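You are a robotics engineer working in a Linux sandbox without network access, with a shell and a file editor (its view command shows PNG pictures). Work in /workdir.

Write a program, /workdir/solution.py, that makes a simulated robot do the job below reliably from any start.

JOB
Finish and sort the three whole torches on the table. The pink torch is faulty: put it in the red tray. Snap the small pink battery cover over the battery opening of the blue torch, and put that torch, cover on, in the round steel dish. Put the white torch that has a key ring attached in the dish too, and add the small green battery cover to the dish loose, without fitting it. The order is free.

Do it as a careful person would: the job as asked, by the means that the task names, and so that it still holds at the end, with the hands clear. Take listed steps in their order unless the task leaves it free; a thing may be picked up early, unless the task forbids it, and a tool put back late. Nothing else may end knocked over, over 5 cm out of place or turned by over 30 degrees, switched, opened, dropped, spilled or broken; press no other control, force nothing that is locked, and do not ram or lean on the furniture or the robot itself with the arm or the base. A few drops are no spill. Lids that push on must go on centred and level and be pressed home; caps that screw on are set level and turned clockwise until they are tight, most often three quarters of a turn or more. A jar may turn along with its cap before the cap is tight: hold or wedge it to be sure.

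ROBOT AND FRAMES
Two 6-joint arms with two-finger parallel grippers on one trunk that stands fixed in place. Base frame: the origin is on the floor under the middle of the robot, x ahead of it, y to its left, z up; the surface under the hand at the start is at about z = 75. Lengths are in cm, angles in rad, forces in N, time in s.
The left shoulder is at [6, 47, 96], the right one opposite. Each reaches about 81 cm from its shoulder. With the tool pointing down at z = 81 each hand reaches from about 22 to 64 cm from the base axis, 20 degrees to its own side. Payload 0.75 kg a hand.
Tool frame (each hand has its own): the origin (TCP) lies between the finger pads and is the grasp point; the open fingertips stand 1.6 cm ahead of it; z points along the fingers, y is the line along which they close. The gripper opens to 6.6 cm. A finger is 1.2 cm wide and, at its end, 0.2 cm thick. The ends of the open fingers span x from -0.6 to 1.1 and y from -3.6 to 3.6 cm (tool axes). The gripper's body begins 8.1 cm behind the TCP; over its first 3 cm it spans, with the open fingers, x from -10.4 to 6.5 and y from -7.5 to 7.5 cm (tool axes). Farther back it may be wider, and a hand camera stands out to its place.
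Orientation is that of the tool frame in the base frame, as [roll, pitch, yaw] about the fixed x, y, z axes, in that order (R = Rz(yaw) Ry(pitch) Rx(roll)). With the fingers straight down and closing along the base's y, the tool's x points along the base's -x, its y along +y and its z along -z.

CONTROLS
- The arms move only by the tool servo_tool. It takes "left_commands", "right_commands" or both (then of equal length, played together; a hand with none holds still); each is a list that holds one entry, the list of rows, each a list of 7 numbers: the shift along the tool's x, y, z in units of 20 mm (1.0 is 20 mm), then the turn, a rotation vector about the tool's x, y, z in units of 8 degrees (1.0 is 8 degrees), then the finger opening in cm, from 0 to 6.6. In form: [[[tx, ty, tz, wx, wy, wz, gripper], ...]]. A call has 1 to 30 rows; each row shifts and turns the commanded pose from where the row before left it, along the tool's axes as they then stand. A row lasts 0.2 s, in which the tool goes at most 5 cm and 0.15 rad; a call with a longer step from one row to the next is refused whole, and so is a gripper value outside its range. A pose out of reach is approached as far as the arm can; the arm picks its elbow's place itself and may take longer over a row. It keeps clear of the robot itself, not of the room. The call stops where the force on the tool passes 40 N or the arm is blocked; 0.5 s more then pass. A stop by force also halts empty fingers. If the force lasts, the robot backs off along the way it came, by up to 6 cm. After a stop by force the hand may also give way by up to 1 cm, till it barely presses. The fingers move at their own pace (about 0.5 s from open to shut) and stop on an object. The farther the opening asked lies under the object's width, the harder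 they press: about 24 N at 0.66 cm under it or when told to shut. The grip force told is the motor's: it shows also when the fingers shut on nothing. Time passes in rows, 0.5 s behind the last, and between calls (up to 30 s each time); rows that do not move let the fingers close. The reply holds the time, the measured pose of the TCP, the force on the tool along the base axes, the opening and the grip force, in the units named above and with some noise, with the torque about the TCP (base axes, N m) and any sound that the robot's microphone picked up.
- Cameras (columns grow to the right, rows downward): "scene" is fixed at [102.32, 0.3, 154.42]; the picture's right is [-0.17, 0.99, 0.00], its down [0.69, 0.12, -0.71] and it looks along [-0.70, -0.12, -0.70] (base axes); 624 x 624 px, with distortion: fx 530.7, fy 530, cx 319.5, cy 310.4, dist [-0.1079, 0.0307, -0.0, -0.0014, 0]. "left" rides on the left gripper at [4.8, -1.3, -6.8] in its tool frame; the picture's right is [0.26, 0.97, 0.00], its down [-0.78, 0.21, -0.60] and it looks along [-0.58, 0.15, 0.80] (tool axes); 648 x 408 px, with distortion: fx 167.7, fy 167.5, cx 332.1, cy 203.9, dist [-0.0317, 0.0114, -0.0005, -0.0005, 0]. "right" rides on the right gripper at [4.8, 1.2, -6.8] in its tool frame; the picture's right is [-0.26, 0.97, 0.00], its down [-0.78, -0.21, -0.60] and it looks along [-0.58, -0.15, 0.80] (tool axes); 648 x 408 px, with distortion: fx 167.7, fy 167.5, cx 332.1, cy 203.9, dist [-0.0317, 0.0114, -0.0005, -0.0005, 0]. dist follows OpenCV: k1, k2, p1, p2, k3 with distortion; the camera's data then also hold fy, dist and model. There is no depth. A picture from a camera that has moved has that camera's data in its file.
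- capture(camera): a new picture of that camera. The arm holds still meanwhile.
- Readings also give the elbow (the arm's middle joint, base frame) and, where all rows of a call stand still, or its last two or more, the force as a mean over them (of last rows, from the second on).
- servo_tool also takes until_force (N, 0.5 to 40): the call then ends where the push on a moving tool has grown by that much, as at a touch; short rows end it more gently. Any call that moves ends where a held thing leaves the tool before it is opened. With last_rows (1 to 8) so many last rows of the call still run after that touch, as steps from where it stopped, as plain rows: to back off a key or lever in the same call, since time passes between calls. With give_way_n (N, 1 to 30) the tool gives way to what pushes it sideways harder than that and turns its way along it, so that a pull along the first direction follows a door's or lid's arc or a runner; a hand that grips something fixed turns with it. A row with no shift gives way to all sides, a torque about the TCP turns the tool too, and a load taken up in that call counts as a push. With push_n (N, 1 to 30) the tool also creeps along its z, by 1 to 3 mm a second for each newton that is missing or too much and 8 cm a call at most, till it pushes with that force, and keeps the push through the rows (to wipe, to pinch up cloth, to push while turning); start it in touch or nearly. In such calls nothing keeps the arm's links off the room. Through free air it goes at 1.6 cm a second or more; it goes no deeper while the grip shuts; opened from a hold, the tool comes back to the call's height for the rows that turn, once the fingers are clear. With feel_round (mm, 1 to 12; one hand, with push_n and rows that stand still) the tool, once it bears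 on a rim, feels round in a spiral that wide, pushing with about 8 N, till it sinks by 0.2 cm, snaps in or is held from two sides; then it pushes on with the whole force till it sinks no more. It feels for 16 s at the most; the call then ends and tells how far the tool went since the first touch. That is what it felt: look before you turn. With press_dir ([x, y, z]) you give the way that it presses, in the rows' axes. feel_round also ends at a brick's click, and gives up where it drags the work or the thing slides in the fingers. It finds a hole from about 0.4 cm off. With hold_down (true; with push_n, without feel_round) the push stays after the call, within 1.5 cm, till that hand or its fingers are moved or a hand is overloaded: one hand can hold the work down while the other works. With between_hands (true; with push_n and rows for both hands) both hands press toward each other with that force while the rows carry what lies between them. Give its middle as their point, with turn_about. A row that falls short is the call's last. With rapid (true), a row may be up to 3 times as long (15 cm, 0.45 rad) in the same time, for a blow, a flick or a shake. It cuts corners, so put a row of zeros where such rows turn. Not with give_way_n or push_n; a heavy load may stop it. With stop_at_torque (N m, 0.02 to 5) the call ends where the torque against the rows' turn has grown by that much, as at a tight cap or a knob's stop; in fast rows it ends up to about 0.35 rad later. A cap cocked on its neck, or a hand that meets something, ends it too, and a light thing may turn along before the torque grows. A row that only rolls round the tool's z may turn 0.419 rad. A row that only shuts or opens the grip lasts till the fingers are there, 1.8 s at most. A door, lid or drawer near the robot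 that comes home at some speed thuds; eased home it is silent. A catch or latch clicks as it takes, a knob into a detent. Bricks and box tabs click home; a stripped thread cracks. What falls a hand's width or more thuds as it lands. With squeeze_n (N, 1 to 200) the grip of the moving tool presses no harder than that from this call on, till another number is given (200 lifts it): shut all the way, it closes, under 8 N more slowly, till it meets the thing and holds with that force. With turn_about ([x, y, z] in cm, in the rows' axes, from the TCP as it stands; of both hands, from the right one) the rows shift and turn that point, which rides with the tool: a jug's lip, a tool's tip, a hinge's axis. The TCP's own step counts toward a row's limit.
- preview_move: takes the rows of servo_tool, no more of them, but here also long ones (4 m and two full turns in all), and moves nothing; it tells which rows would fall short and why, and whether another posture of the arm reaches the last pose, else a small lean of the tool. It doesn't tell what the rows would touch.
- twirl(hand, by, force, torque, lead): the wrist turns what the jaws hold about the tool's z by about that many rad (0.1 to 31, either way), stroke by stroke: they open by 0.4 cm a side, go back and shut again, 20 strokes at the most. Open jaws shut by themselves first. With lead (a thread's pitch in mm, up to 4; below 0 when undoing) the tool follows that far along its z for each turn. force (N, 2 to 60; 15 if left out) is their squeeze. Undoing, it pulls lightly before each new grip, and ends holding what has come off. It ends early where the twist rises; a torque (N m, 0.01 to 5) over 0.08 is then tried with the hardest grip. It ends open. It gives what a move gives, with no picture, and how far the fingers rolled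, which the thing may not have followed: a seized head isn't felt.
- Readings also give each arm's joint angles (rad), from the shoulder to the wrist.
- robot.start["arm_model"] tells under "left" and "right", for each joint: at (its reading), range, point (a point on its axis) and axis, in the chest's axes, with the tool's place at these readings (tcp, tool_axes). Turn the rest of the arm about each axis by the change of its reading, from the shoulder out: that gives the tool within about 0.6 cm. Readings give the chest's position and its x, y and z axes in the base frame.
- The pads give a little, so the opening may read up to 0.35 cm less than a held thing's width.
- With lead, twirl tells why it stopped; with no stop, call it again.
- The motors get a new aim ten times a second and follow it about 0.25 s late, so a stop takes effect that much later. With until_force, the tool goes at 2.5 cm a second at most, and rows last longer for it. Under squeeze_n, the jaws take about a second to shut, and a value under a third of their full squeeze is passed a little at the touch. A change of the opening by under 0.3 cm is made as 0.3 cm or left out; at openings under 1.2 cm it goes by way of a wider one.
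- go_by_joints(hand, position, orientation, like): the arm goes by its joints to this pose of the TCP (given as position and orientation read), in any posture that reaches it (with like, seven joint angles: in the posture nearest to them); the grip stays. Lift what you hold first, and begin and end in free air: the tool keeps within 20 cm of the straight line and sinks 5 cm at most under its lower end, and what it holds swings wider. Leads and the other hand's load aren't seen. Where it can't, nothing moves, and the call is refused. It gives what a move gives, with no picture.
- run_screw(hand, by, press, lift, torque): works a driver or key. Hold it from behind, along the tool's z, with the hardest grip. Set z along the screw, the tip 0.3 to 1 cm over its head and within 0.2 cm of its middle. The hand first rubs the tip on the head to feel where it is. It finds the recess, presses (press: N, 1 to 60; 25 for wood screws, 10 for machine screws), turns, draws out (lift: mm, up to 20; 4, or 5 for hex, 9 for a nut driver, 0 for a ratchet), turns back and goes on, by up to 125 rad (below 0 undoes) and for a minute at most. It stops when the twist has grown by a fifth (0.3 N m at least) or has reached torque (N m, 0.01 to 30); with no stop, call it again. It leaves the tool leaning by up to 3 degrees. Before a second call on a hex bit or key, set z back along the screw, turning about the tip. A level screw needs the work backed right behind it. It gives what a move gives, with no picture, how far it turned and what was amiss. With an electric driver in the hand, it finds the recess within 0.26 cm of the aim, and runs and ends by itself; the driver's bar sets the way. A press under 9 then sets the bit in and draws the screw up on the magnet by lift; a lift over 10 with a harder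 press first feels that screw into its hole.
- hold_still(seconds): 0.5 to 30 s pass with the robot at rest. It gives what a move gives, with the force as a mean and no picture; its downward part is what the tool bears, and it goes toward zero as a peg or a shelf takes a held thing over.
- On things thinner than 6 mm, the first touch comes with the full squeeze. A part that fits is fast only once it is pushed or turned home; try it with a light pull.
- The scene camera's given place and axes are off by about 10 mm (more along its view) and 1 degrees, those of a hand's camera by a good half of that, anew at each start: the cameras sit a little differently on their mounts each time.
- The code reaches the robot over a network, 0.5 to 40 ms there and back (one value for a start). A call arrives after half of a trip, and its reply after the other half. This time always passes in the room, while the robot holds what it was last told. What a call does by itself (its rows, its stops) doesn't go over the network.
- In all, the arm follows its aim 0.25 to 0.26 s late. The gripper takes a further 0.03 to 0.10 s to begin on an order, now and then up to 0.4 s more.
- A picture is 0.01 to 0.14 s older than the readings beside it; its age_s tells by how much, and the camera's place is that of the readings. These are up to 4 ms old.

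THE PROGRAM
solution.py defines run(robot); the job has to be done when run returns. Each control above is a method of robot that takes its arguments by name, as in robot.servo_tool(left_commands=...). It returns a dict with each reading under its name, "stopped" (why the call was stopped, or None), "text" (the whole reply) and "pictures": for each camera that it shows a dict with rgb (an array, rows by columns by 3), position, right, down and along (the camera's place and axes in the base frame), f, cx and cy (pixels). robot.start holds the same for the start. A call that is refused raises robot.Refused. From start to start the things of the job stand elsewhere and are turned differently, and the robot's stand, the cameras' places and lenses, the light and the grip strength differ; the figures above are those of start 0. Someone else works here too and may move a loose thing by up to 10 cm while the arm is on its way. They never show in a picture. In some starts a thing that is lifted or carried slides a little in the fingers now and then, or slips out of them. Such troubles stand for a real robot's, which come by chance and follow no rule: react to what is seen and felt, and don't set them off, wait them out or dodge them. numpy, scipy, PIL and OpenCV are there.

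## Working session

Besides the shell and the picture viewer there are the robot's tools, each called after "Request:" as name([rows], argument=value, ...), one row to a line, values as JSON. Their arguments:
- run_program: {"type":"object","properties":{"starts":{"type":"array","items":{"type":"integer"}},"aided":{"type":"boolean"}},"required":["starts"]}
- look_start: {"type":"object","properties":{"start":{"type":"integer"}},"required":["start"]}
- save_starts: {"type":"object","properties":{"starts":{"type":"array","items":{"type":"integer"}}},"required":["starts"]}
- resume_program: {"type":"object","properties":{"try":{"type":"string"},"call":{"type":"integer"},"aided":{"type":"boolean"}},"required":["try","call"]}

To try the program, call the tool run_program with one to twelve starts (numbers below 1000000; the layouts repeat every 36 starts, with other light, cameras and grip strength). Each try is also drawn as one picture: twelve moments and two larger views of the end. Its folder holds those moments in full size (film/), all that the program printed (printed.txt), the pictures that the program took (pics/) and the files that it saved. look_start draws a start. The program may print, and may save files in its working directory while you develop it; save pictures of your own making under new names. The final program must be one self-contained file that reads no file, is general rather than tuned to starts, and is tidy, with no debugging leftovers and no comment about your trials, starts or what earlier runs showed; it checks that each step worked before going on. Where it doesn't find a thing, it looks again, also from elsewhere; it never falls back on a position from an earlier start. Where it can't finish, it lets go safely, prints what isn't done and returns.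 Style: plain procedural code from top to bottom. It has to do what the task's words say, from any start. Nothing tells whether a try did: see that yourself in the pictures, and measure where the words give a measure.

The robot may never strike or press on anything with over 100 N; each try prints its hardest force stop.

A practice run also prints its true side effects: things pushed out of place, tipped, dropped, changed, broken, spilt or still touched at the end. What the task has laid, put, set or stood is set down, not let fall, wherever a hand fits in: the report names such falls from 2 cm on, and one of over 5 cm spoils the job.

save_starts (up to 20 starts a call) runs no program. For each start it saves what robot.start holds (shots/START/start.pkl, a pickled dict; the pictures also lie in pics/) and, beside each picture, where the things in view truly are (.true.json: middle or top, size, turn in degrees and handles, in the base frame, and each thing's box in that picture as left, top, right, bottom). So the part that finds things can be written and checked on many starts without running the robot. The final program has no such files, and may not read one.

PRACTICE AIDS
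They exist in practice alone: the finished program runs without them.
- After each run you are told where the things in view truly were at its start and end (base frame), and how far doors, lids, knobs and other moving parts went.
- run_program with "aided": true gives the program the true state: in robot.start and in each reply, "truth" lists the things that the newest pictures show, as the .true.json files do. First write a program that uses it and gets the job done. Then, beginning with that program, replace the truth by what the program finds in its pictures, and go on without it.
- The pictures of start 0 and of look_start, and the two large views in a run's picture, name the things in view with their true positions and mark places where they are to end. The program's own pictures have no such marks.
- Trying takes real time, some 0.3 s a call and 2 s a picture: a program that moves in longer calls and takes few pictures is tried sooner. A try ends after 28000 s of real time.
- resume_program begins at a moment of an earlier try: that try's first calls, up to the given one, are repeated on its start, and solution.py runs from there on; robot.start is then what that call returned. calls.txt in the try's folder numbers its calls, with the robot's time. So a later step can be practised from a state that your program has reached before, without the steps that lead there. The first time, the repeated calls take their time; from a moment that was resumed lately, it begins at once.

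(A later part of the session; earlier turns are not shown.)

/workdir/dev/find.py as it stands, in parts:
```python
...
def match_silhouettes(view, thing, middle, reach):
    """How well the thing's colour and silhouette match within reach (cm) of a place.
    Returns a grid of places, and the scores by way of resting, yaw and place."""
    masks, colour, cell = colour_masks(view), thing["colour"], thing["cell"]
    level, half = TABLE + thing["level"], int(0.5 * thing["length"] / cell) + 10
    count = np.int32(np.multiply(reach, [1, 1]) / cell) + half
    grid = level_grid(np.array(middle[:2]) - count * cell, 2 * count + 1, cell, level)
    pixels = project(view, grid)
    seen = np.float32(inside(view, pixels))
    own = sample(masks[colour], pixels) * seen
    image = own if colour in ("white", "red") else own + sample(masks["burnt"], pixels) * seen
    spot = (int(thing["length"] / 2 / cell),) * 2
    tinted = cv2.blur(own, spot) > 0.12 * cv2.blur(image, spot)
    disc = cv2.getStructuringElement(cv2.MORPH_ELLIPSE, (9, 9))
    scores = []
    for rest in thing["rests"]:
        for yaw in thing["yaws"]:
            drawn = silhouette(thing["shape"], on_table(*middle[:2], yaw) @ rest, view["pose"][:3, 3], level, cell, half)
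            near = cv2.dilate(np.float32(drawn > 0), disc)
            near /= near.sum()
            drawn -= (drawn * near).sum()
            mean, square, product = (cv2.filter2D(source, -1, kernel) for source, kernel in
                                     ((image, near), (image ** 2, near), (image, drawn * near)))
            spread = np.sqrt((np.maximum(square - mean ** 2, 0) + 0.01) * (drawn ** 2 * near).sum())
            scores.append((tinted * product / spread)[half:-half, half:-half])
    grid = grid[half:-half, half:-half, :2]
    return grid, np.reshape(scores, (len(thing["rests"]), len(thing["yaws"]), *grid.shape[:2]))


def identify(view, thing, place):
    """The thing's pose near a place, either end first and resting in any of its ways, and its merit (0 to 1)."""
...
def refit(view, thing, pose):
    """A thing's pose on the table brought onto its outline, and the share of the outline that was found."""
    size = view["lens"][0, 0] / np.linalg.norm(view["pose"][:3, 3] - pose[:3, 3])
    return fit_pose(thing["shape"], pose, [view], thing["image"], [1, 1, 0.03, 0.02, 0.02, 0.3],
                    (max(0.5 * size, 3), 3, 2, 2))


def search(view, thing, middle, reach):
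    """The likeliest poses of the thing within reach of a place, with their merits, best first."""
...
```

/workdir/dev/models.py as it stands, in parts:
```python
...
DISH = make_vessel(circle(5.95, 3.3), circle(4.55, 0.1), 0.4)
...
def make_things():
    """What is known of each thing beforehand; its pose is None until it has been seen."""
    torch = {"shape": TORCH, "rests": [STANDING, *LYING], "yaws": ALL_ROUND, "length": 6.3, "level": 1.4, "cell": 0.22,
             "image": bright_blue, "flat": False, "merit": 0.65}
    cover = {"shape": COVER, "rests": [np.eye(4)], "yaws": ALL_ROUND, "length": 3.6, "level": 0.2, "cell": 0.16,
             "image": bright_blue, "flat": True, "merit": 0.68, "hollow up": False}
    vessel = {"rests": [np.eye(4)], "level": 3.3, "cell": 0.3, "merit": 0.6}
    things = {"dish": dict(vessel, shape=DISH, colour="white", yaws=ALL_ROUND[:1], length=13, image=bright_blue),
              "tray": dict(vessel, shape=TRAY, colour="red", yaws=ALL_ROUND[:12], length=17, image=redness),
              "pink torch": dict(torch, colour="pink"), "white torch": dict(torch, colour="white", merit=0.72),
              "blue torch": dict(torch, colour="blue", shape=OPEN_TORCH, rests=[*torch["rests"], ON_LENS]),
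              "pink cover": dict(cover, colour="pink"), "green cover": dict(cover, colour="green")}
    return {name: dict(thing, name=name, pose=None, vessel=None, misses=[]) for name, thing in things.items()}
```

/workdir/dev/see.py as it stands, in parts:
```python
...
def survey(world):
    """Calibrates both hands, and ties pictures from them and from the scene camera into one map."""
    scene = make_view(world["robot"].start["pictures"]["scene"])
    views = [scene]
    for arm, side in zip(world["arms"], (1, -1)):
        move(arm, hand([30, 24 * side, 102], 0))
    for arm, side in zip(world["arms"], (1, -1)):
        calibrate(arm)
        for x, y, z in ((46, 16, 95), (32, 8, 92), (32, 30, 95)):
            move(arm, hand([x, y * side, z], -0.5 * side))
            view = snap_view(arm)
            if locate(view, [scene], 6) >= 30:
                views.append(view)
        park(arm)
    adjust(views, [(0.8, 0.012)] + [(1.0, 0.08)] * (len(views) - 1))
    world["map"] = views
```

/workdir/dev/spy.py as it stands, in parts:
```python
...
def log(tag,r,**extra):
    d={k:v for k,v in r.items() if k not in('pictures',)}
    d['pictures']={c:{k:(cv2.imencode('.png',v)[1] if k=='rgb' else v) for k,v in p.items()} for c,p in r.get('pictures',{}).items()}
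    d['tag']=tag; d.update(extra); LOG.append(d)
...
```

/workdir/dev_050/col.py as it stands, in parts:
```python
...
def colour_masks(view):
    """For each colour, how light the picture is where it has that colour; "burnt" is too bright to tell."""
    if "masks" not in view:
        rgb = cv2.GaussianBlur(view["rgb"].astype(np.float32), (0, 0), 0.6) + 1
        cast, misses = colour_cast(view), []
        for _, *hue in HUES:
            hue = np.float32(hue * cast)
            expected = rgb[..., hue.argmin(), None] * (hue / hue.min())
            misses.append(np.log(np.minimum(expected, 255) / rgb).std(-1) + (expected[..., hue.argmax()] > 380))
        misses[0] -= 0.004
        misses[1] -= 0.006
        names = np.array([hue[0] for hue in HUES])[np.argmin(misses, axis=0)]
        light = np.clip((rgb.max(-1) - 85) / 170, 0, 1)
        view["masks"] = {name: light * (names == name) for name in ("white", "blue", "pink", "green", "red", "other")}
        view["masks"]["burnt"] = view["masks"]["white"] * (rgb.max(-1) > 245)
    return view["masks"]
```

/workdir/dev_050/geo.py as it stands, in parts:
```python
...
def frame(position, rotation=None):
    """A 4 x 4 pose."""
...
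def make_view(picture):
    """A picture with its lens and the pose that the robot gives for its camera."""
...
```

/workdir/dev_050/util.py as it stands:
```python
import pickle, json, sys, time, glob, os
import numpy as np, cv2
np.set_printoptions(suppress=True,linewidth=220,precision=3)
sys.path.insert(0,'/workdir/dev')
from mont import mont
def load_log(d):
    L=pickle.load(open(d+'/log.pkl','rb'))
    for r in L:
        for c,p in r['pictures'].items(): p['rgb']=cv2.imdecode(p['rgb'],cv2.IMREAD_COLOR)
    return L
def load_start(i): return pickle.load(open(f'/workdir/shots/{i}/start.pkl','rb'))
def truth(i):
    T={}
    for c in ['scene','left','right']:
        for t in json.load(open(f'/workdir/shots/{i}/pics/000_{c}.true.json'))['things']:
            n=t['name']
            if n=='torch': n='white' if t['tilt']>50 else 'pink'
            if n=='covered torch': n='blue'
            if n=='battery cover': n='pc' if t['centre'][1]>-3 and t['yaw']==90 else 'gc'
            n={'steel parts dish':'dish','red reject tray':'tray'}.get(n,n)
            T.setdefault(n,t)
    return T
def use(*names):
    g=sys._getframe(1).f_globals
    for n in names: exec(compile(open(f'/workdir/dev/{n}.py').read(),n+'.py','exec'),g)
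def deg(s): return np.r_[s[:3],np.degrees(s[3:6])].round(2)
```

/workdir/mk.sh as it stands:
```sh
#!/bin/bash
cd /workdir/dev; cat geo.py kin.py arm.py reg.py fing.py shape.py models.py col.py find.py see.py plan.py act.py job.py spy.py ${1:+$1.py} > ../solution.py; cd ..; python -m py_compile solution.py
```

```bash
cd /workdir; cat > tmp/sub.py <<'E'
def sub(f,a,b,n=1):
    s=open('/workdir/dev/'+f).read(); assert s.count(a)>=1,(f,a); open('/workdir/dev/'+f,'w').write(s.replace(a,b) if n==0 else s.replace(a,b,n))
E
python - <<'E'
import sys; sys.path.insert(0,'tmp')
from sub import sub
sub('see.py','[(0.8, 0.012)] + [(1.0, 0.08)]','[(2.0, 0.015)] + [(0.4, 0.08)]')
sub('col.py','''        view["masks"]["burnt"]''','''        view["masks"]["pale"] = sum(view["masks"][name] for name in ("white", "blue", "pink", "green"))
        view["masks"]["burnt"]''')
sub('col.py','''"burnt" is too bright to tell."""''','''"pale" is any colour of a torch or
    cover, and "burnt" too bright to tell."""''')
sub('models.py','shape=DISH, colour="white"','shape=DISH, colour="pale"')
sub('find.py','colour in ("white", "red")','colour in ("white", "pale", "red")')
E
cat > tmp/d4.py <<'E'
import sys,re; sys.path.insert(0,'dev')
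from util import *
use('geo','kin','arm','reg','fing','shape','models','col','find')
def trace(*a): pass
th=make_things(); rng=np.random.default_rng(0)
for s in(1,2,3,12):
    L=pickle.load(open(f'runs/051_start{s}/log.pkl','rb')); W=pickle.load(open(f'runs/051_start{s}/views.pkl','rb')); M=W['map']; tr=open(f'runs/051_start{s}/trace.txt').read()
    def V(n):
        c,p=list(L[n]['pictures'].items())[0]; p=dict(p); p['rgb']=cv2.imdecode(p['rgb'],1); v=make_view(p); v['pose']=M[0]['pose'] if c=='scene' else W['views'][n]['pose']; return v
    n0=int(re.search(r'(\d+) +sight dish',tr)[1]); pose={k:search(V(n0),th[k],(46,-3),(29,47))[0][1] for k in('dish','tray')}
    print(s,'dish',[[round(m,2) for m,p in search(V(int(n)),th['dish'],(46,-3),(29,47))] for n in re.findall(r'(\d+) SORTED',tr)[:4]])
    for j,n in enumerate(re.findall(r'(\d+) +vessel',tr)):
        k='dish' if j else 'tray'; o=[]
        for v in(V(int(n)-1),V(int(n))):
            f=[]
            for r in np.r_[1.2,1.5,2,2,3,3,4,4,5,5,6,7,8,9,10,10]:
                a=rng.uniform(0,6.3); g=frame([r*np.cos(a),r*np.sin(a),0])@pose[k]; p,sh=refit(v,th[k],g); f.append(sh if np.linalg.norm(p[:2,3]-g[:2,3])<0.7 else 0)
            o+=[round(float(refit(v,th[k],pose[k])[1]),2),np.sort(f)[-2:].round(2)]
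        print('   ',k,*o)
def job(i):
    v=make_view(load_start(i)['pictures']['scene']); o=[]
    for k in('dish','tray'):
        t=th[k]; grid,sc=match_silhouettes(v,t,(46,-3),(29,47)); best=sc.max((0,1))
        for _ in range(2):
            p=grid[np.unravel_index(best.argmax(),best.shape)]; s=best.max(); best[np.linalg.norm(grid-p,axis=-1)<0.7*t['length']]=0; o+=[s,identify(v,t,p)[0]]
    return o
import multiprocessing as mp
with mp.Pool(2) as p: R=np.array(p.map(job,range(36)))
print(np.sort(R,0)[[0,1,-2,-1]])
E
python tmp/d4.py
```

```text
1 dish [[np.float64(0.76)], [np.float64(0.75)], [np.float64(0.69)], []]
    tray 0.89 [0.06 0.5 ] 0.45 [0.22 0.28]
    dish 0.43 [0.11 0.11] 0.4 [0.07 0.08]
    dish 0.56 [0.17 0.22] 0.34 [0.07 0.15]
    dish 0.56 [0.11 0.17] 0.28 [0.06 0.08]
2 dish [[np.float64(0.94)], [np.float64(0.94)], [np.float64(0.91)], [np.float64(0.88)]]
    tray 0.83 [0.23 0.39] 0.5 [0.29 0.39]
    dish 0.89 [0.1  0.12] 0.36 [0.08 0.09]
    dish 0.88 [0.12 0.13] 0.39 [0.09 0.13]
    dish 0.88 [0.12 0.17] 0.56 [0.09 0.12]
3 dish [[np.float64(0.81)], [np.float64(0.8)], [np.float64(0.79)], [np.float64(0.77)]]
    tray 0.85 [0.43 0.71] 0.51 [0.33 0.37]
    dish 0.49 [0.07 0.12] 0.5 [0.07 0.07]
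    dish 0.53 [0.13 0.21] 0.43 [0.11 0.12]
    dish 0.42 [0.21 0.26] 0.36 [0.08 0.1 ]
12 dish [[np.float64(0.94)], [np.float64(0.93)], [np.float64(0.91)], [np.float64(0.86)]]
    tray 0.72 [0.29 0.35] 0.6 [0.27 0.32]
    dish 0.77 [0.16 0.17] 0.56 [0.06 0.06]
    dish 0.73 [0.23 0.25] 0.43 [0.06 0.09]
    dish 0.86 [0.2  0.22] 0.46 [0.08 0.09]
[[ 0.698  0.442  0.606  0.415  0.64   0.728 -0.     0.   ]
 [ 0.71   0.465  0.653  0.417  0.67   0.729  0.     0.   ]
 [ 0.899  0.952  0.785  0.761  0.839  0.905  0.004  0.067]
 [ 0.9    0.953  0.793  0.831  0.855  0.905  0.005  0.068]]
```

```bash
cd /workdir; python - <<'E'
import pickle
L=pickle.load(open('runs/051_start12/log.pkl','rb'))
last=None
for n,r in enumerate(L):
    for t in r.get('truth',[]):
        if 'torch button' in t['name']:
            s=str({k:v for k,v in t.items() if k not in('name',)})
            if s!=last: print(n,r['tag'],s[:200]); last=s
E
sed -n '/^88 pick/,/^114/p' runs/051_start12/trace.txt | cut -c1-170; sed -n '/^237  vessel/,/^249/p' runs/051_start12/trace.txt | cut -c1-200
```

```text
88 capture {'centre': [69.2, -28.9, 76.4], 'handles': [[69.1, -29.0, 76.5]], 'moves': 'slides', 'axis': [0.51, 0.84, -0.16], 'now': -0.0, 'shut_open': [0.0, 0.1]}
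98 servo_tool {'centre': [68.9, -29.1, 76.3], 'handles': [[68.8, -29.2, 76.4]], 'moves': 'slides', 'axis': [0.48, 0.87, -0.1], 'now': -0.0, 'shut_open': [0.0, 0.1]}
99 servo_tool {'centre': [47.1, -18.2, 81.9], 'handles': [[47.3, -18.3, 82.0]], 'moves': 'slides', 'axis': [-0.77, 0.36, -0.53], 'now': 0.02, 'shut_open': [0.0, 0.1]}
100 capture {'centre': [47.1, -18.2, 82.0], 'handles': [[47.3, -18.3, 82.0]], 'moves': 'slides', 'axis': [-0.77, 0.36, -0.53], 'now': 0.02, 'shut_open': [0.0, 0.1]}
102 servo_tool {'centre': [47.2, -17.6, 81.3], 'handles': [[47.4, -17.7, 81.4]], 'moves': 'slides', 'axis': [-0.76, 0.37, -0.53], 'now': 0.02, 'shut_open': [0.0, 0.1]}
103 capture {'centre': [47.2, -17.6, 81.3], 'handles': [[47.4, -17.7, 81.3]], 'moves': 'slides', 'axis': [-0.76, 0.37, -0.53], 'now': 0.02, 'shut_open': [0.0, 0.1]}
104 servo_tool {'centre': [47.5, -18.0, 81.0], 'handles': [[47.6, -18.0, 81.0]], 'moves': 'slides', 'axis': [-0.76, 0.38, -0.53], 'now': 0.02, 'shut_open': [0.0, 0.1]}
105 servo_tool {'centre': [47.2, -18.1, 80.1], 'handles': [[47.3, -18.2, 80.2]], 'moves': 'slides', 'axis': [-0.76, 0.37, -0.53], 'now': 0.02, 'shut_open': [0.0, 0.1]}
106 servo_tool {'centre': [47.3, -17.8, 79.7], 'handles': [[47.4, -17.9, 79.8]], 'moves': 'slides', 'axis': [-0.76, 0.37, -0.53], 'now': 0.02, 'shut_open': [0.0, 0.1]}
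107 servo_tool {'centre': [47.2, -17.9, 79.3], 'handles': [[47.3, -17.9, 79.4]], 'moves': 'slides', 'axis': [-0.76, 0.37, -0.53], 'now': 0.02, 'shut_open': [0.0, 0.1]}
108 servo_tool {'centre': [47.4, -17.9, 78.7], 'handles': [[47.5, -18.0, 78.8]], 'moves': 'slides', 'axis': [-0.76, 0.37, -0.54], 'now': 0.02, 'shut_open': [0.0, 0.1]}
109 servo_tool {'centre': [47.3, -17.8, 78.3], 'handles': [[47.5, -17.8, 78.4]], 'moves': 'slides', 'axis': [-0.76, 0.37, -0.54], 'now': 0.02, 'shut_open': [0.0, 0.1]}
110 servo_tool {'centre': [47.7, -18.3, 76.9], 'handles': [[47.9, -18.3, 76.9]], 'moves': 'slides', 'axis': [-0.85, 0.49, -0.19], 'now': -0.0, 'shut_open': [0.0, 0.1]}
111 servo_tool {'centre': [47.7, -18.3, 76.9], 'handles': [[47.8, -18.3, 76.9]], 'moves': 'slides', 'axis': [-0.85, 0.49, -0.17], 'now': -0.0, 'shut_open': [0.0, 0.1]}
179 capture {'centre': [29.1, 21.9, 76.8], 'handles': [[29.0, 21.8, 76.9]], 'moves': 'slides', 'axis': [0.91, 0.37, -0.17], 'now': -0.0, 'shut_open': [0.0, 0.1]}
239 capture {'centre': [47.7, -18.3, 76.9], 'handles': [[47.8, -18.3, 76.9]], 'moves': 'slides', 'axis': [-0.85, 0.49, -0.17], 'now': -0.0, 'shut_open': [0.0, 0.1]}
88 pick right white torch [ 15.    26.   126.05] 1 2.67
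91       T [('tor', 69.9, -27.9, 76.2, -69.0, 100)]
91  near True True 0.88 <[ 69.97 -27.74  76.17] [-98.  -2. -68.]>
94       T [('tor', 69.9, -27.9, 76.2, -69.0, 100)]
94  near True True 0.74 <[ 69.98 -27.75  76.16] [-97.  -1. -67.]>
97  at [ 0.17  0.03  0.17 -0.   -0.2  -0.  ]
98  shut 2.43 2.67 [ 0.06 -0.   -0.06  0.    0.1   0.  ]
98 put in white torch <[ 47.69 -16.55  78.83] [-177.  -26.   26.]>
101       T [('bat', 47.2, -18.7, 75.6, 27.0, 0), ('tor', 46.2, -17.7, 81.3, 29.0, 118)]
101  vessel 0.73 [ 0.03  0.01  0.   -0.2  -0.1   1.3 ] 0.44 [-0.08 -0.02 -0.02  0.1  -0.4   8.6 ]
103       T [('bat', 47.2, -18.7, 75.6, 27.0, 0), ('tor', 46.4, -17.0, 80.6, 29.0, 117)]
104  down 2.7 [-0.2   0.09 -0.1  -0.2   0.    0.2 ] [-3.8 -3.  -1.4] 2.4
105  down 2.1 [ 0.04  0.21  0.18  0.2  -0.5   0.2 ] [-3.9 -2.6 -2.4] 2.4
106  down 1.5 [-0.04 -0.07 -0.1  -0.2   0.2  -0.  ] [ 1.4  2.  -2.8] 2.4
107  down 1.0 [ 0.02  0.   -0.17 -0.1   0.1  -0.  ] [-5.  -3.6 -0.4] 2.4
108  down 0.5 [-0.09  0.06 -0.07  0.1   0.4   0.1 ] [-3.6 -4.  -0.9] 2.4
109  down 0 [-0.1  -0.08 -0.1  -0.1   0.2  -0.  ] [-0.4 -1.5 -1. ] 2.4
114   changed dish 10.3
237  vessel 0.86 [-0.01  0.01  0.    0.    0.4  -0.1 ] 0.45 [-0.03 -0.04 -0.02 -0.7   0.1   9.1 ]
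239       T [('cov', 49.3, -20.5, 80.5, 43.0, 18), ('tor', 46.7, -17.5, 76.6, 22.0, 101), ('bat', 49.0, -20.7, 82.5, 43.0, 18)]
240  down 2.7 [-0.08 -0.02 -0.14 -0.3   0.2   0.3 ] [-0.8  0.2 -1.7] 2.16
241  down 2.1 [ 0.04 -0.16  0.05  0.1  -0.   -0.1 ] [-4.2 -2.  -2.7] 2.16
242  down 1.5 [ 0.03 -0.14 -0.05  0.   -0.2  -0.2 ] [-1.4 -0.9 -2.3] 2.16
243  down 1.0 [-0.06 -0.07 -0.02  0.1  -0.1   0.1 ] [-0.5 -0.3 -3.9] 2.18
244  down 0.5 [-0.03 -0.11 -0.17 -0.   -0.1  -0.2 ] [ 2.7  2.4 -2. ] 2.18
245  down 0 [ 0.03 -0.03 -0.3  -0.1   0.2  -0.2 ] [1.5 0.6 0.3] 2.18
249   changed dish 17.2
```

```bash
cd /workdir/dev; ls; wc -l *.py; cat mk.sh
```

```text
act.py
arm.py
base.py
col.py
crop.py
e1.py
e10.py
e11.py
e12.py
e2.py
e3.py
e4.py
e5.py
e6.py
e7.py
e8.py
e9.py
find.py
fing.py
geo.py
hook.py
hook2.py
job.py
kin.py
models.py
mont.py
only.py
plan.py
queue.txt
reg.py
replay.txt
see.py
shape.py
spy.py
util.py
x1.py
x2.py
x3.py
x4.py
x5.py
x6.py
x7.py
x8.py
   251 act.py
   211 arm.py
    42 base.py
    41 col.py
    10 crop.py
    38 e1.py
    57 e10.py
    60 e11.py
    24 e12.py
    25 e2.py
    29 e3.py
    31 e4.py
    13 e5.py
    29 e6.py
    61 e7.py
    19 e8.py
    20 e9.py
   106 find.py
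    71 fing.py
    99 geo.py
    30 hook.py
    25 hook2.py
   250 job.py
    40 kin.py
    78 models.py
    11 mont.py
     1 only.py
   177 plan.py
   145 reg.py
    73 see.py
    91 shape.py
    78 spy.py
    26 util.py
    29 x1.py
    27 x2.py
    14 x3.py
    21 x4.py
     9 x5.py
    11 x6.py
     5 x7.py
    23 x8.py
  2401 totalcat: mk.sh: No such file or directory
```

```bash
cd /workdir/dev; cat job.py
```

```text
# ---------------------------------------------------------------- fitting the cover
# The right hand (the holder) keeps the torch standing on the table and watches; the left one (the placer)
# lays the cover on the opening, lets go of it and presses it home with its shut fingertips.

def cover_is_on(world):
    """The cover snaps as it goes home and pops as it comes off."""
    sounds = [word for line in world["sounds"] for word in line.replace(",", " ").split() if word in ("snap", "pop")]
    return sounds[-1:] == ["snap"]


def work_places(world):
    """Poses in which the torch can stand while one hand holds it and the other fetches and presses the cover."""
    placer, holder = world["arms"]
    torch, cover = world["things"]["blue torch"], world["things"]["pink cover"]
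    holding, placing = make_grip(torch, STANDING, FROM_TAIL[0]), make_grip(cover, cover["pose"], FROM_SQUARE_END[0])
    holder_points, placer_points = hand_points(holding["opening"]), hand_points(placing["opening"])
    fetching = cKDTree(np.vstack([carry(backed(cover["pose"] @ placing["tool"], back), placer_points)
                                  for back in (0, HOVER)]))

    def working(pose, tree):
        held, pressed = pose @ holding["tool"], frame([-1, 0, -2.5]) @ pose @ SEAT @ placing["tool"]
        body = np.vstack([carry(pose, TORCH["skin"]), carry(held, holder_points)])
        cost = (pose_cost(placer, pressed, placer_points, tree) + 0.5 * crowding(tree, body, 2.0)
                + crowding(fetching, body, 4.0) + abs(heading(pose) - np.pi / 2)
                + 0.2 * max(pose[1, 3] + 5 - cover["pose"][1, 3], 0))
        return cost, [(placer, pose @ SEAT @ placing["tool"])]

    return table_places(world, torch, STANDING, np.radians([60, 75, 90, 105]), working)


def take_by_tail(world, holder):
    """Gets the blue torch into the holder's fingers with its opening free. Where the torch lies on its side
    or points the wrong way for that, it is first stood on its lens."""
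    torch = world["things"]["blue torch"]
    for _ in range(6):
        if torch["pose"] is None and not find(world, torch):
            return False
        if is_lying(torch["pose"]) or easiest_arm(world, torch, [holder], FROM_TAIL)[0] > 4:
            arm = bring_in_reach(world, torch, world["arms"], UPENDING,
                                 lambda: places_to_take(world, torch, rest_of(torch, torch["pose"]), holder, FROM_TAIL[0]))
            if arm is not None and pick(world, arm, torch, UPENDING):
                set_down(world, arm, places_to_take(world, torch, ON_LENS, holder, FROM_TAIL[0]))
        elif pick(world, holder, torch, FROM_TAIL):
            view = measure_load(world, holder)[0]
            trace(" window", darkness(view, holder["load"]["pose"], [-1, 0, 1.53], [1.6, 0, 1.3]))
            if darkness(view, holder["load"]["pose"], [-1, 0, 1.53], [1.6, 0, 1.3]) > 0.25:
                return True
            put_back(world, holder)
    return False


def brace_torch(world, holder):
    """Takes the blue torch by its tail and presses it lightly onto the table at a good place to work."""
    if not (take_by_tail(world, holder) and lower_onto(world, holder, place_on_table(world, holder, work_places(world)))):
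        return False
    move(holder, raised(tool_pose(holder), -0.4))
    send(holder, [raised(holder["aim"], -0.4)] * 2)
    return measure_load(world, holder)[1] > 0.6 and still_holds(holder)


def cover_on_torch(holder, guess):
    """The cover's pose in the torch's frame as the holder's camera sees it, or None."""
    view = snap_view(holder)
    view["pose"] = inv(holder["load"]["pose"]) @ holder["mount"]
    pose, share = fit_pose(COVER, guess, [view], pinkness, [0.4, 0.4, 0.005, 0.002, 0.002, 0.08], (8, 4, 2, 2))
    trace(" cover", round(share, 2), gap(SEAT, guess), gap(SEAT, pose))
    return pose if share > 0.3 else None


def lay_cover(world, holder, placer):
    """Lowers the held cover onto the opening and lets go of it there; returns its pose on the torch, or None."""
    torch = holder["load"]["thing"]["pose"]
    for height in (1.2, 0.6, 0.25, 0.15, 0.15, 0.15):
        goal = torch @ frame([0, 0, height]) @ SEAT @ inv(placer["load"]["pose"])
        if height > 1:
            settle(placer, goal, 0.1, 2)
            measure_load(world, placer, image=pinkness)
        else:
            creep(placer, goal)
        if not (still_holds(placer) and still_holds(holder)):
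            return None
        believed = inv(torch) @ tool_pose(placer) @ placer["load"]["pose"]
        seen = cover_on_torch(holder, believed)
        if seen is None:
            return None
        placer["drift"][:3] += torch[:3, :3] @ (seen[:3, 3] - believed[:3, 3])
        if height < 0.3 and np.linalg.norm(gap(SEAT, seen)[:2]) < 0.1:
            break
    send(placer, [raised(placer["aim"], -0.15), raised(placer["aim"], -0.3)])
    set_grip(placer, placer["opening"] + 0.6)
    placer["load"] = None
    move(placer, raised(tool_pose(placer), 1.2))
    return cover_on_torch(holder, frame([*seen[:2, 3], SEAT[2, 3]]))


def press_cover(world, holder, placer, seen):
    """Presses the loose cover over the torch's crest, with the fingertips a little apart so that it can't roll
    out from under them. Returns its pose on the torch afterwards, or None."""
    torch, facing = holder["load"]["thing"]["pose"], tool_pose(placer)[:3, :3]
    touching = frame(carry(torch, [SEAT[0, 3] - 0.2, seen[1, 3] / 2, SEAT[2, 3] + 0.38]) - facing @ [-0.5, 0, TIP], facing)
    set_grip(placer, 0.7)
    settle(placer, raised(touching, 0.6))
    creep(placer, raised(touching, 0.15))
    jacobian = forward(placer["chain"], placer["joints"])[1]
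    down = jacobian @ (jacobian[2] / [1, 1, 1, 0.3, 0.3, 0.3])        # the step of the aim that pushes straight down
    down /= -down[2]
    lowest = placer["read"][2, 3] - 0.7
    for _ in range(18):
        through = send(placer, [nudged(placer["aim"], down * depth) for depth in (0.2, 0.4)])
        trace(" press", placer["force"][2], gap(touching, tool_pose(placer))[:3], holder["read"][:3, 3])
        if cover_is_on(world) or not through or placer["force"][2] > 26 or placer["read"][2, 3] < lowest:
            break
        if placer["force"][2] > 9:
            lowest = max(lowest, placer["read"][2, 3] - 0.25)
    move(placer, raised(tool_pose(placer), 1.5))
    return cover_on_torch(holder, seen)


def retake_cover(holder, placer, load, seen):
    """Takes the loose cover off the torch in the grip that laid it there; tells whether it is held."""
    tool = holder["load"]["thing"]["pose"] @ seen @ inv(load["pose"])
    set_grip(placer, load["width"] + 1)
    settle(placer, raised(tool, 0.8))
    creep(placer, tool)
    set_grip(placer, 0)
    placer["load"] = load
    move(placer, raised(tool_pose(placer), 1.2))
    return still_holds(placer)


def seat_cover(world, holder, placer):
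    """Lays the held cover on the torch and presses it, anew while it lies askew or doesn't snap."""
    load = placer["load"]
    for tries_left in (2, 1, 0):
        seen = lay_cover(world, holder, placer)
        if seen is not None and not cover_is_on(world):
            off = np.abs(gap(SEAT, seen) - [0.09, 0, 0, 0, 0, 0])
            if np.all(off[[0, 1, 5]] < [0.25, 0.17, 0.2]) or not tries_left:
                seen = press_cover(world, holder, placer, seen)
        if cover_is_on(world) or seen is None or not retake_cover(holder, placer, load, seen):
            return


def turn_over(world, cover):
    """Stands a cover that lies hollow side up on its round end, a little past upright, and lets it tip over."""
    arm = bring_in_reach(world, cover, world["arms"], OVERTURNING,
                         lambda: places_to_take(world, cover, np.eye(4), world["arms"][0], OVERTURNING[0]))
    if arm is not None and pick(world, arm, cover, OVERTURNING):
        tipped = cover["hollow up"] and set_down(world, arm, table_places(world, cover, TIPPING, ALL_ROUND))
        put_back(world, arm)
        cover["pose"], cover["hollow up"] = None, cover["hollow up"] and not tipped


def fit_cover(world):
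    """One try at snapping the pink cover on. If it works, the holder is left with the torch in its fingers."""
    placer, holder = world["arms"]
    torch, cover = world["things"]["blue torch"], world["things"]["pink cover"]
    torch["shape"] = OPEN_TORCH
    if cover["hollow up"]:
        turn_over(world, cover)
    if (bring_in_reach(world, cover, [placer], FROM_SQUARE_END,
                       lambda: places_to_take(world, cover, np.eye(4), placer, FROM_SQUARE_END[0]))
            and brace_torch(world, holder) and pick(world, placer, cover, FROM_SQUARE_END) and not cover["hollow up"]
            and carry_over(placer, torch["pose"] @ frame([4, 0, 1.8]) @ SEAT @ inv(placer["load"]["pose"]))):
        measure_load(world, placer, image=pinkness)
        save(world, "ahead")  # trace
        seat_cover(world, holder, placer)
        cover["pose"] = None
    put_back(world, placer)
    park(placer)
    if cover_is_on(world):
        torch["shape"] = TORCH
    elif still_holds(holder) and carry_over(holder, frame([0, -15, 0]) @ tool_pose(holder)):
        sight(world, scene_view(world), cover)
        set_down(world, holder, places_to_take(world, torch, ON_LENS, holder, FROM_TAIL[0]))


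# ---------------------------------------------------------------- the job

def deliver(world, thing, vessel, aside):
    """One try at bringing a thing into a vessel; tells whether it was let go there."""
    if vessel["pose"] is None and not find(world, vessel):
        return False
    arm = next((arm for arm in world["arms"] if arm["load"]), None)
    if arm is None:
        distances = [np.linalg.norm(vessel["pose"][:2, 3] - arm["chain"]["points"][0, :2]) for arm in world["arms"]]
        arms = [arm for arm, distance in zip(world["arms"], distances) if distance <= max(min(distances), 65)]
        styles = BY_THE_EDGES if thing["flat"] else BY_THE_HEAD
        arm = bring_in_reach(world, thing, arms, styles, lambda: table_places(world, thing, rest_of(thing, thing["pose"])))
        if arm is None or not pick(world, arm, thing, styles):
            return False
    return put_in(world, arm, vessel, aside)


def take_stock(world):
    """Frees and parks the hands, and looks anew for each thing whose place has changed in the scene picture."""
    for arm in world["arms"]:
        put_back(world, arm)
        park(arm)
    before, world["view"] = world["view"], scene_view(world)
    for thing in world["things"].values():
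        if thing["pose"] is None or has_changed(before, world["view"], thing):
            if not sight(world, world["view"], thing):
                thing["pose"] = thing["pose"] if thing["vessel"] else None
            elif thing["vessel"] and not is_within(thing, thing["vessel"]):
                thing["vessel"] = None


def sort_thing(world, thing, vessel, aside):
    """One try at a thing. It counts as in its vessel once something new shows there and the thing nowhere else."""
    needs_cover = thing["name"] == "blue torch"
    if needs_cover and not cover_is_on(world):
        fit_cover(world)
    ready = not needs_cover or cover_is_on(world)
    let_go_there = ready and deliver(world, thing, vessel, aside)
    before, left_at, thing["pose"] = world["view"], thing["pose"], None
    take_stock(world)
    if ready and vessel["pose"] is not None and has_changed(before, world["view"], vessel):
        if thing["pose"] is None and (let_go_there or not find(world, thing)):
            thing["pose"] = left_at if let_go_there else vessel["pose"]
            thing["vessel"] = vessel
        elif is_within(thing, vessel):
            thing["vessel"] = vessel
    trace("SORTED", thing["name"], let_go_there, bool(thing["vessel"]))
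    save(world, "after%d" % len(LOG))  # trace


def run(robot):
    sounds = []
    world = {"robot": robot, "sounds": sounds, "things": make_things(), "view": None,
             "arms": [make_arm(robot, side, sounds) for side in ("left", "right")]}
    survey(world)
    take_stock(world)
    things = world["things"]
    goals = [(things["pink torch"], things["tray"], 0), (things["green cover"], things["dish"], 0),
             (things["white torch"], things["dish"], 1.8), (things["blue torch"], things["dish"], -2.0)]
    goals = [goal for goal in goals if goal[0]["name"] not in SKIP]  # trace
    for _ in range(2):
        for thing, vessel, aside in goals:
            for _ in range(3):
                if not thing["vessel"] or thing is things["blue torch"] and not cover_is_on(world):
                    thing["vessel"] = None
                    sort_thing(world, thing, vessel, aside)
    if not cover_is_on(world):
        print("Not done: the pink cover is not on the blue torch.")
    for thing, vessel, _ in goals:
        if not thing["vessel"]:
            print(f"Not done: the {thing['name']} is not in the {vessel['name']}.")
```

```bash
cd /workdir/dev; cat find.py see.py
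```

```text
# ---------------------------------------------------------------- finding things

def silhouette(shape, pose, eye, level, cell, half):
    """How a shape looks from the eye, drawn on a level in a grid of that cell size round the shape's origin."""
    image = np.zeros((2 * half + 1,) * 2, np.uint8)
    for shade, points in shape["parts"]:
        outward = carry(pose, points) - eye
        flat = (eye + outward * ((level - eye[2]) / outward[:, 2:]))[:, :2] - pose[:2, 3]
        hull = cv2.convexHull(np.int32((flat[:, ::-1] / cell + half) * 16))
        cv2.fillConvexPoly(image, hull, int(255 * shade), cv2.LINE_8, 4)
    return image.astype(np.float32) / 255


def match_silhouettes(view, thing, middle, reach):
    """How well the thing's colour and silhouette match within reach (cm) of a place.
    Returns a grid of places, and the scores by way of resting, yaw and place."""
    masks, colour, cell = colour_masks(view), thing["colour"], thing["cell"]
    level, half = TABLE + thing["level"], int(0.5 * thing["length"] / cell) + 10
    count = np.int32(np.multiply(reach, [1, 1]) / cell) + half
    grid = level_grid(np.array(middle[:2]) - count * cell, 2 * count + 1, cell, level)
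    pixels = project(view, grid)
    seen = np.float32(inside(view, pixels))
    own = sample(masks[colour], pixels) * seen
    image = own if colour in ("white", "pale", "red") else own + sample(masks["burnt"], pixels) * seen
    spot = (int(thing["length"] / 2 / cell),) * 2
    tinted = cv2.blur(own, spot) > 0.12 * cv2.blur(image, spot)
    disc = cv2.getStructuringElement(cv2.MORPH_ELLIPSE, (9, 9))
    scores = []
    for rest in thing["rests"]:
        for yaw in thing["yaws"]:
            drawn = silhouette(thing["shape"], on_table(*middle[:2], yaw) @ rest, view["pose"][:3, 3], level, cell, half)
            near = cv2.dilate(np.float32(drawn > 0), disc)
            near /= near.sum()
            drawn -= (drawn * near).sum()
            mean, square, product = (cv2.filter2D(source, -1, kernel) for source, kernel in
                                     ((image, near), (image ** 2, near), (image, drawn * near)))
            spread = np.sqrt((np.maximum(square - mean ** 2, 0) + 0.01) * (drawn ** 2 * near).sum())
            scores.append((tinted * product / spread)[half:-half, half:-half])
    grid = grid[half:-half, half:-half, :2]
    return grid, np.reshape(scores, (len(thing["rests"]), len(thing["yaws"]), *grid.shape[:2]))


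def identify(view, thing, place):
    """The thing's pose near a place, either end first and resting in any of its ways, and its merit (0 to 1)."""
    grid, scores = match_silhouettes(view, thing, place, 1.5)
    yaws, found = thing["yaws"], []
    best_yaw = yaws[scores.max((0, 2, 3)).argmax()]
    for rest, by_yaw in zip(thing["rests"], scores):
        for end in (0, np.pi):
            options = by_yaw * (np.cos(yaws - best_yaw - end) > 0.8)[:, None, None]
            k, i, j = np.unravel_index(options.argmax(), options.shape)
            if options[k, i, j] > max(scores.max() - 0.15, 0):
                pose, share = refit(view, thing, on_table(*grid[i, j], yaws[k]) @ rest)
                found.append(((options[k, i, j] + share) / 2, pose))
    merit, pose = max(found, key=lambda pair: pair[0], default=(0, None))
    if merit and is_lying(pose):
        side = np.sign(pose[2, 1])
        if darkness(view, pose, [-1.1, 0.8 * side, -0.55], [-1.1, 0.8 * side, 0.7]) < 0:      # the slot's side
            pose = refit(view, thing, on_table(*pose[:2, 3], heading(pose)) @ LYING[int(side > 0)])[0]
    return merit, pose


def darkness(view, pose, here, there):
    """By what share one spot of a torch is darker than another."""
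    spots = np.array([here, there])[:, None] + np.outer(np.linspace(-0.4, 0.4, 7), [1, 0, 0])
    first, second = sample(view["rgb"].mean(2, dtype=np.float32), project(view, carry(pose, spots))).mean(1)
    return 1 - first / (second + 1)


def hollowness(view, pose):
    """By what share a cover is darker inside than along both its edges, as it is when it lies hollow side up."""
    grid = level_grid((-0.8, -0.8), (32, 33), 0.05, 0.35)
    profile = sample(view["rgb"][..., 1].astype(np.float32) + 1, project(view, carry(pose, grid))).mean(0)
    edges = np.minimum(np.maximum.accumulate(profile), np.maximum.accumulate(profile[::-1])[::-1])
    return (1 - profile / edges)[8:-8].max()


def has_changed(before, view, thing):
    """Whether two pictures of the scene camera differ where a thing is, in a patch of a third of a cover or more."""
    grid = level_grid((-4, -4), (41, 41), 0.2, 0)
    near = np.linalg.norm(grid, axis=-1) < min(0.5 * thing["length"], 4)
    pixels = project(view, grid + [*thing["pose"][:2, 3], TABLE + min(thing["level"], 1)])
    first, second = (sample(cv2.blur(picture["rgb"].astype(np.float32), (3, 3)), pixels) for picture in (before, view))
    trace("  changed", thing["name"], round((np.abs(first - second).max(-1) > 25)[near].sum() * 0.2 ** 2, 1))
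    return (np.abs(first - second).max(-1) > 25)[near].sum() * 0.2 ** 2 > 1.4


def refit(view, thing, pose):
    """A thing's pose on the table brought onto its outline, and the share of the outline that was found."""
    size = view["lens"][0, 0] / np.linalg.norm(view["pose"][:3, 3] - pose[:3, 3])
    return fit_pose(thing["shape"], pose, [view], thing["image"], [1, 1, 0.03, 0.02, 0.02, 0.3],
                    (max(0.5 * size, 3), 3, 2, 2))


def search(view, thing, middle, reach):
    """The likeliest poses of the thing within reach of a place, with their merits, best first."""
    grid, scores = match_silhouettes(view, thing, middle, reach)
    best, found = scores.max((0, 1)), []
    least = max(best.max() - 0.15, 0.45)
    while best.max() > least and len(found) < 4:
        place = grid[np.unravel_index(best.argmax(), best.shape)]
        best[np.linalg.norm(grid - place, axis=-1) < 0.7 * thing["length"]] = 0
        found.append(identify(view, thing, place))
    return sorted((pair for pair in found if pair[0] > 0.55), key=lambda pair: -pair[0])


# ---------------------------------------------------------------- looking with a hand

def snap_view(arm):
    """A picture from the hand's camera, posed as the arm believes."""
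    view = make_view(arm["robot"].capture(camera=arm["side"])["pictures"][arm["side"]])
    arm["read"] = view["given"] @ inv(arm["given mount"])
    solved = solve_joints(arm["chain"], arm["read"], arm["joints"])
    arm["joints"] = arm["joints"] if solved is None else solved
    view["given"], view["pose"] = arm["read"] @ arm["mount"], tool_pose(arm) @ arm["mount"]
    return view


def look(world, arm):
    """A picture located on the table's print, which also tells where the tool truly is."""
    view = snap_view(arm)
    believed = view["pose"]
    nearest = sorted(world["map"][1:], key=lambda other: np.linalg.norm(other["pose"][:2, 3] - believed[:2, 3]))[:1]
    for search in (1.5, 4.0):
        view["pose"] = believed
        view["located"] = locate(view, world["map"][:1] + nearest, search) >= 25
        if view["located"]:
            arm["drift"] = gap(arm["read"], view["pose"] @ inv(arm["mount"]))
            return view
    view["pose"] = believed
    return view


def scene_view(world):
    view = make_view(world["robot"].capture(camera="scene")["pictures"]["scene"])
    view["pose"] = world["map"][0]["pose"]
    return view


def park(arm):
    """Takes a hand up and aside, where it hides nothing from the scene camera."""
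    place = hand([28, 36 if arm["side"] == "left" else -38, 100], 0)
    if np.linalg.norm(gap(tool_pose(arm), place)[:3]) > 4:
        now = tool_pose(arm)
        clear = raised(now, max(TABLE + 14 - now[2, 3], 0.1))
        if not move(arm, clear, place):
            move(arm, place)


def calibrate(arm):
    """Finds the camera's place on the gripper from the fingers, held up against the wall."""
    side = 1 if arm["side"] == "left" else -1
    move(arm, hand([48, 20 * side, 103], -0.55 * side, [0.85, -0.52 * side]))
    shots = []
    for opening in (2.5, WIDE):
        set_grip(arm, opening)
        shots.append((snap_view(arm), arm["opening"]))
    arm["mount"], share = fit_mount(shots, arm["given mount"])
    return share


def survey(world):
    """Calibrates both hands, and ties pictures from them and from the scene camera into one map."""
    scene = make_view(world["robot"].start["pictures"]["scene"])
    views = [scene]
    for arm, side in zip(world["arms"], (1, -1)):
        move(arm, hand([30, 24 * side, 102], 0))
    for arm, side in zip(world["arms"], (1, -1)):
        calibrate(arm)
        for x, y, z in ((46, 16, 95), (32, 8, 92), (32, 30, 95)):
            move(arm, hand([x, y * side, z], -0.5 * side))
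            view = snap_view(arm)
            if locate(view, [scene], 6) >= 30:
                views.append(view)
        park(arm)
    adjust(views, [(2.0, 0.015)] + [(0.4, 0.08)] * (len(views) - 1))
    world["map"] = views
```

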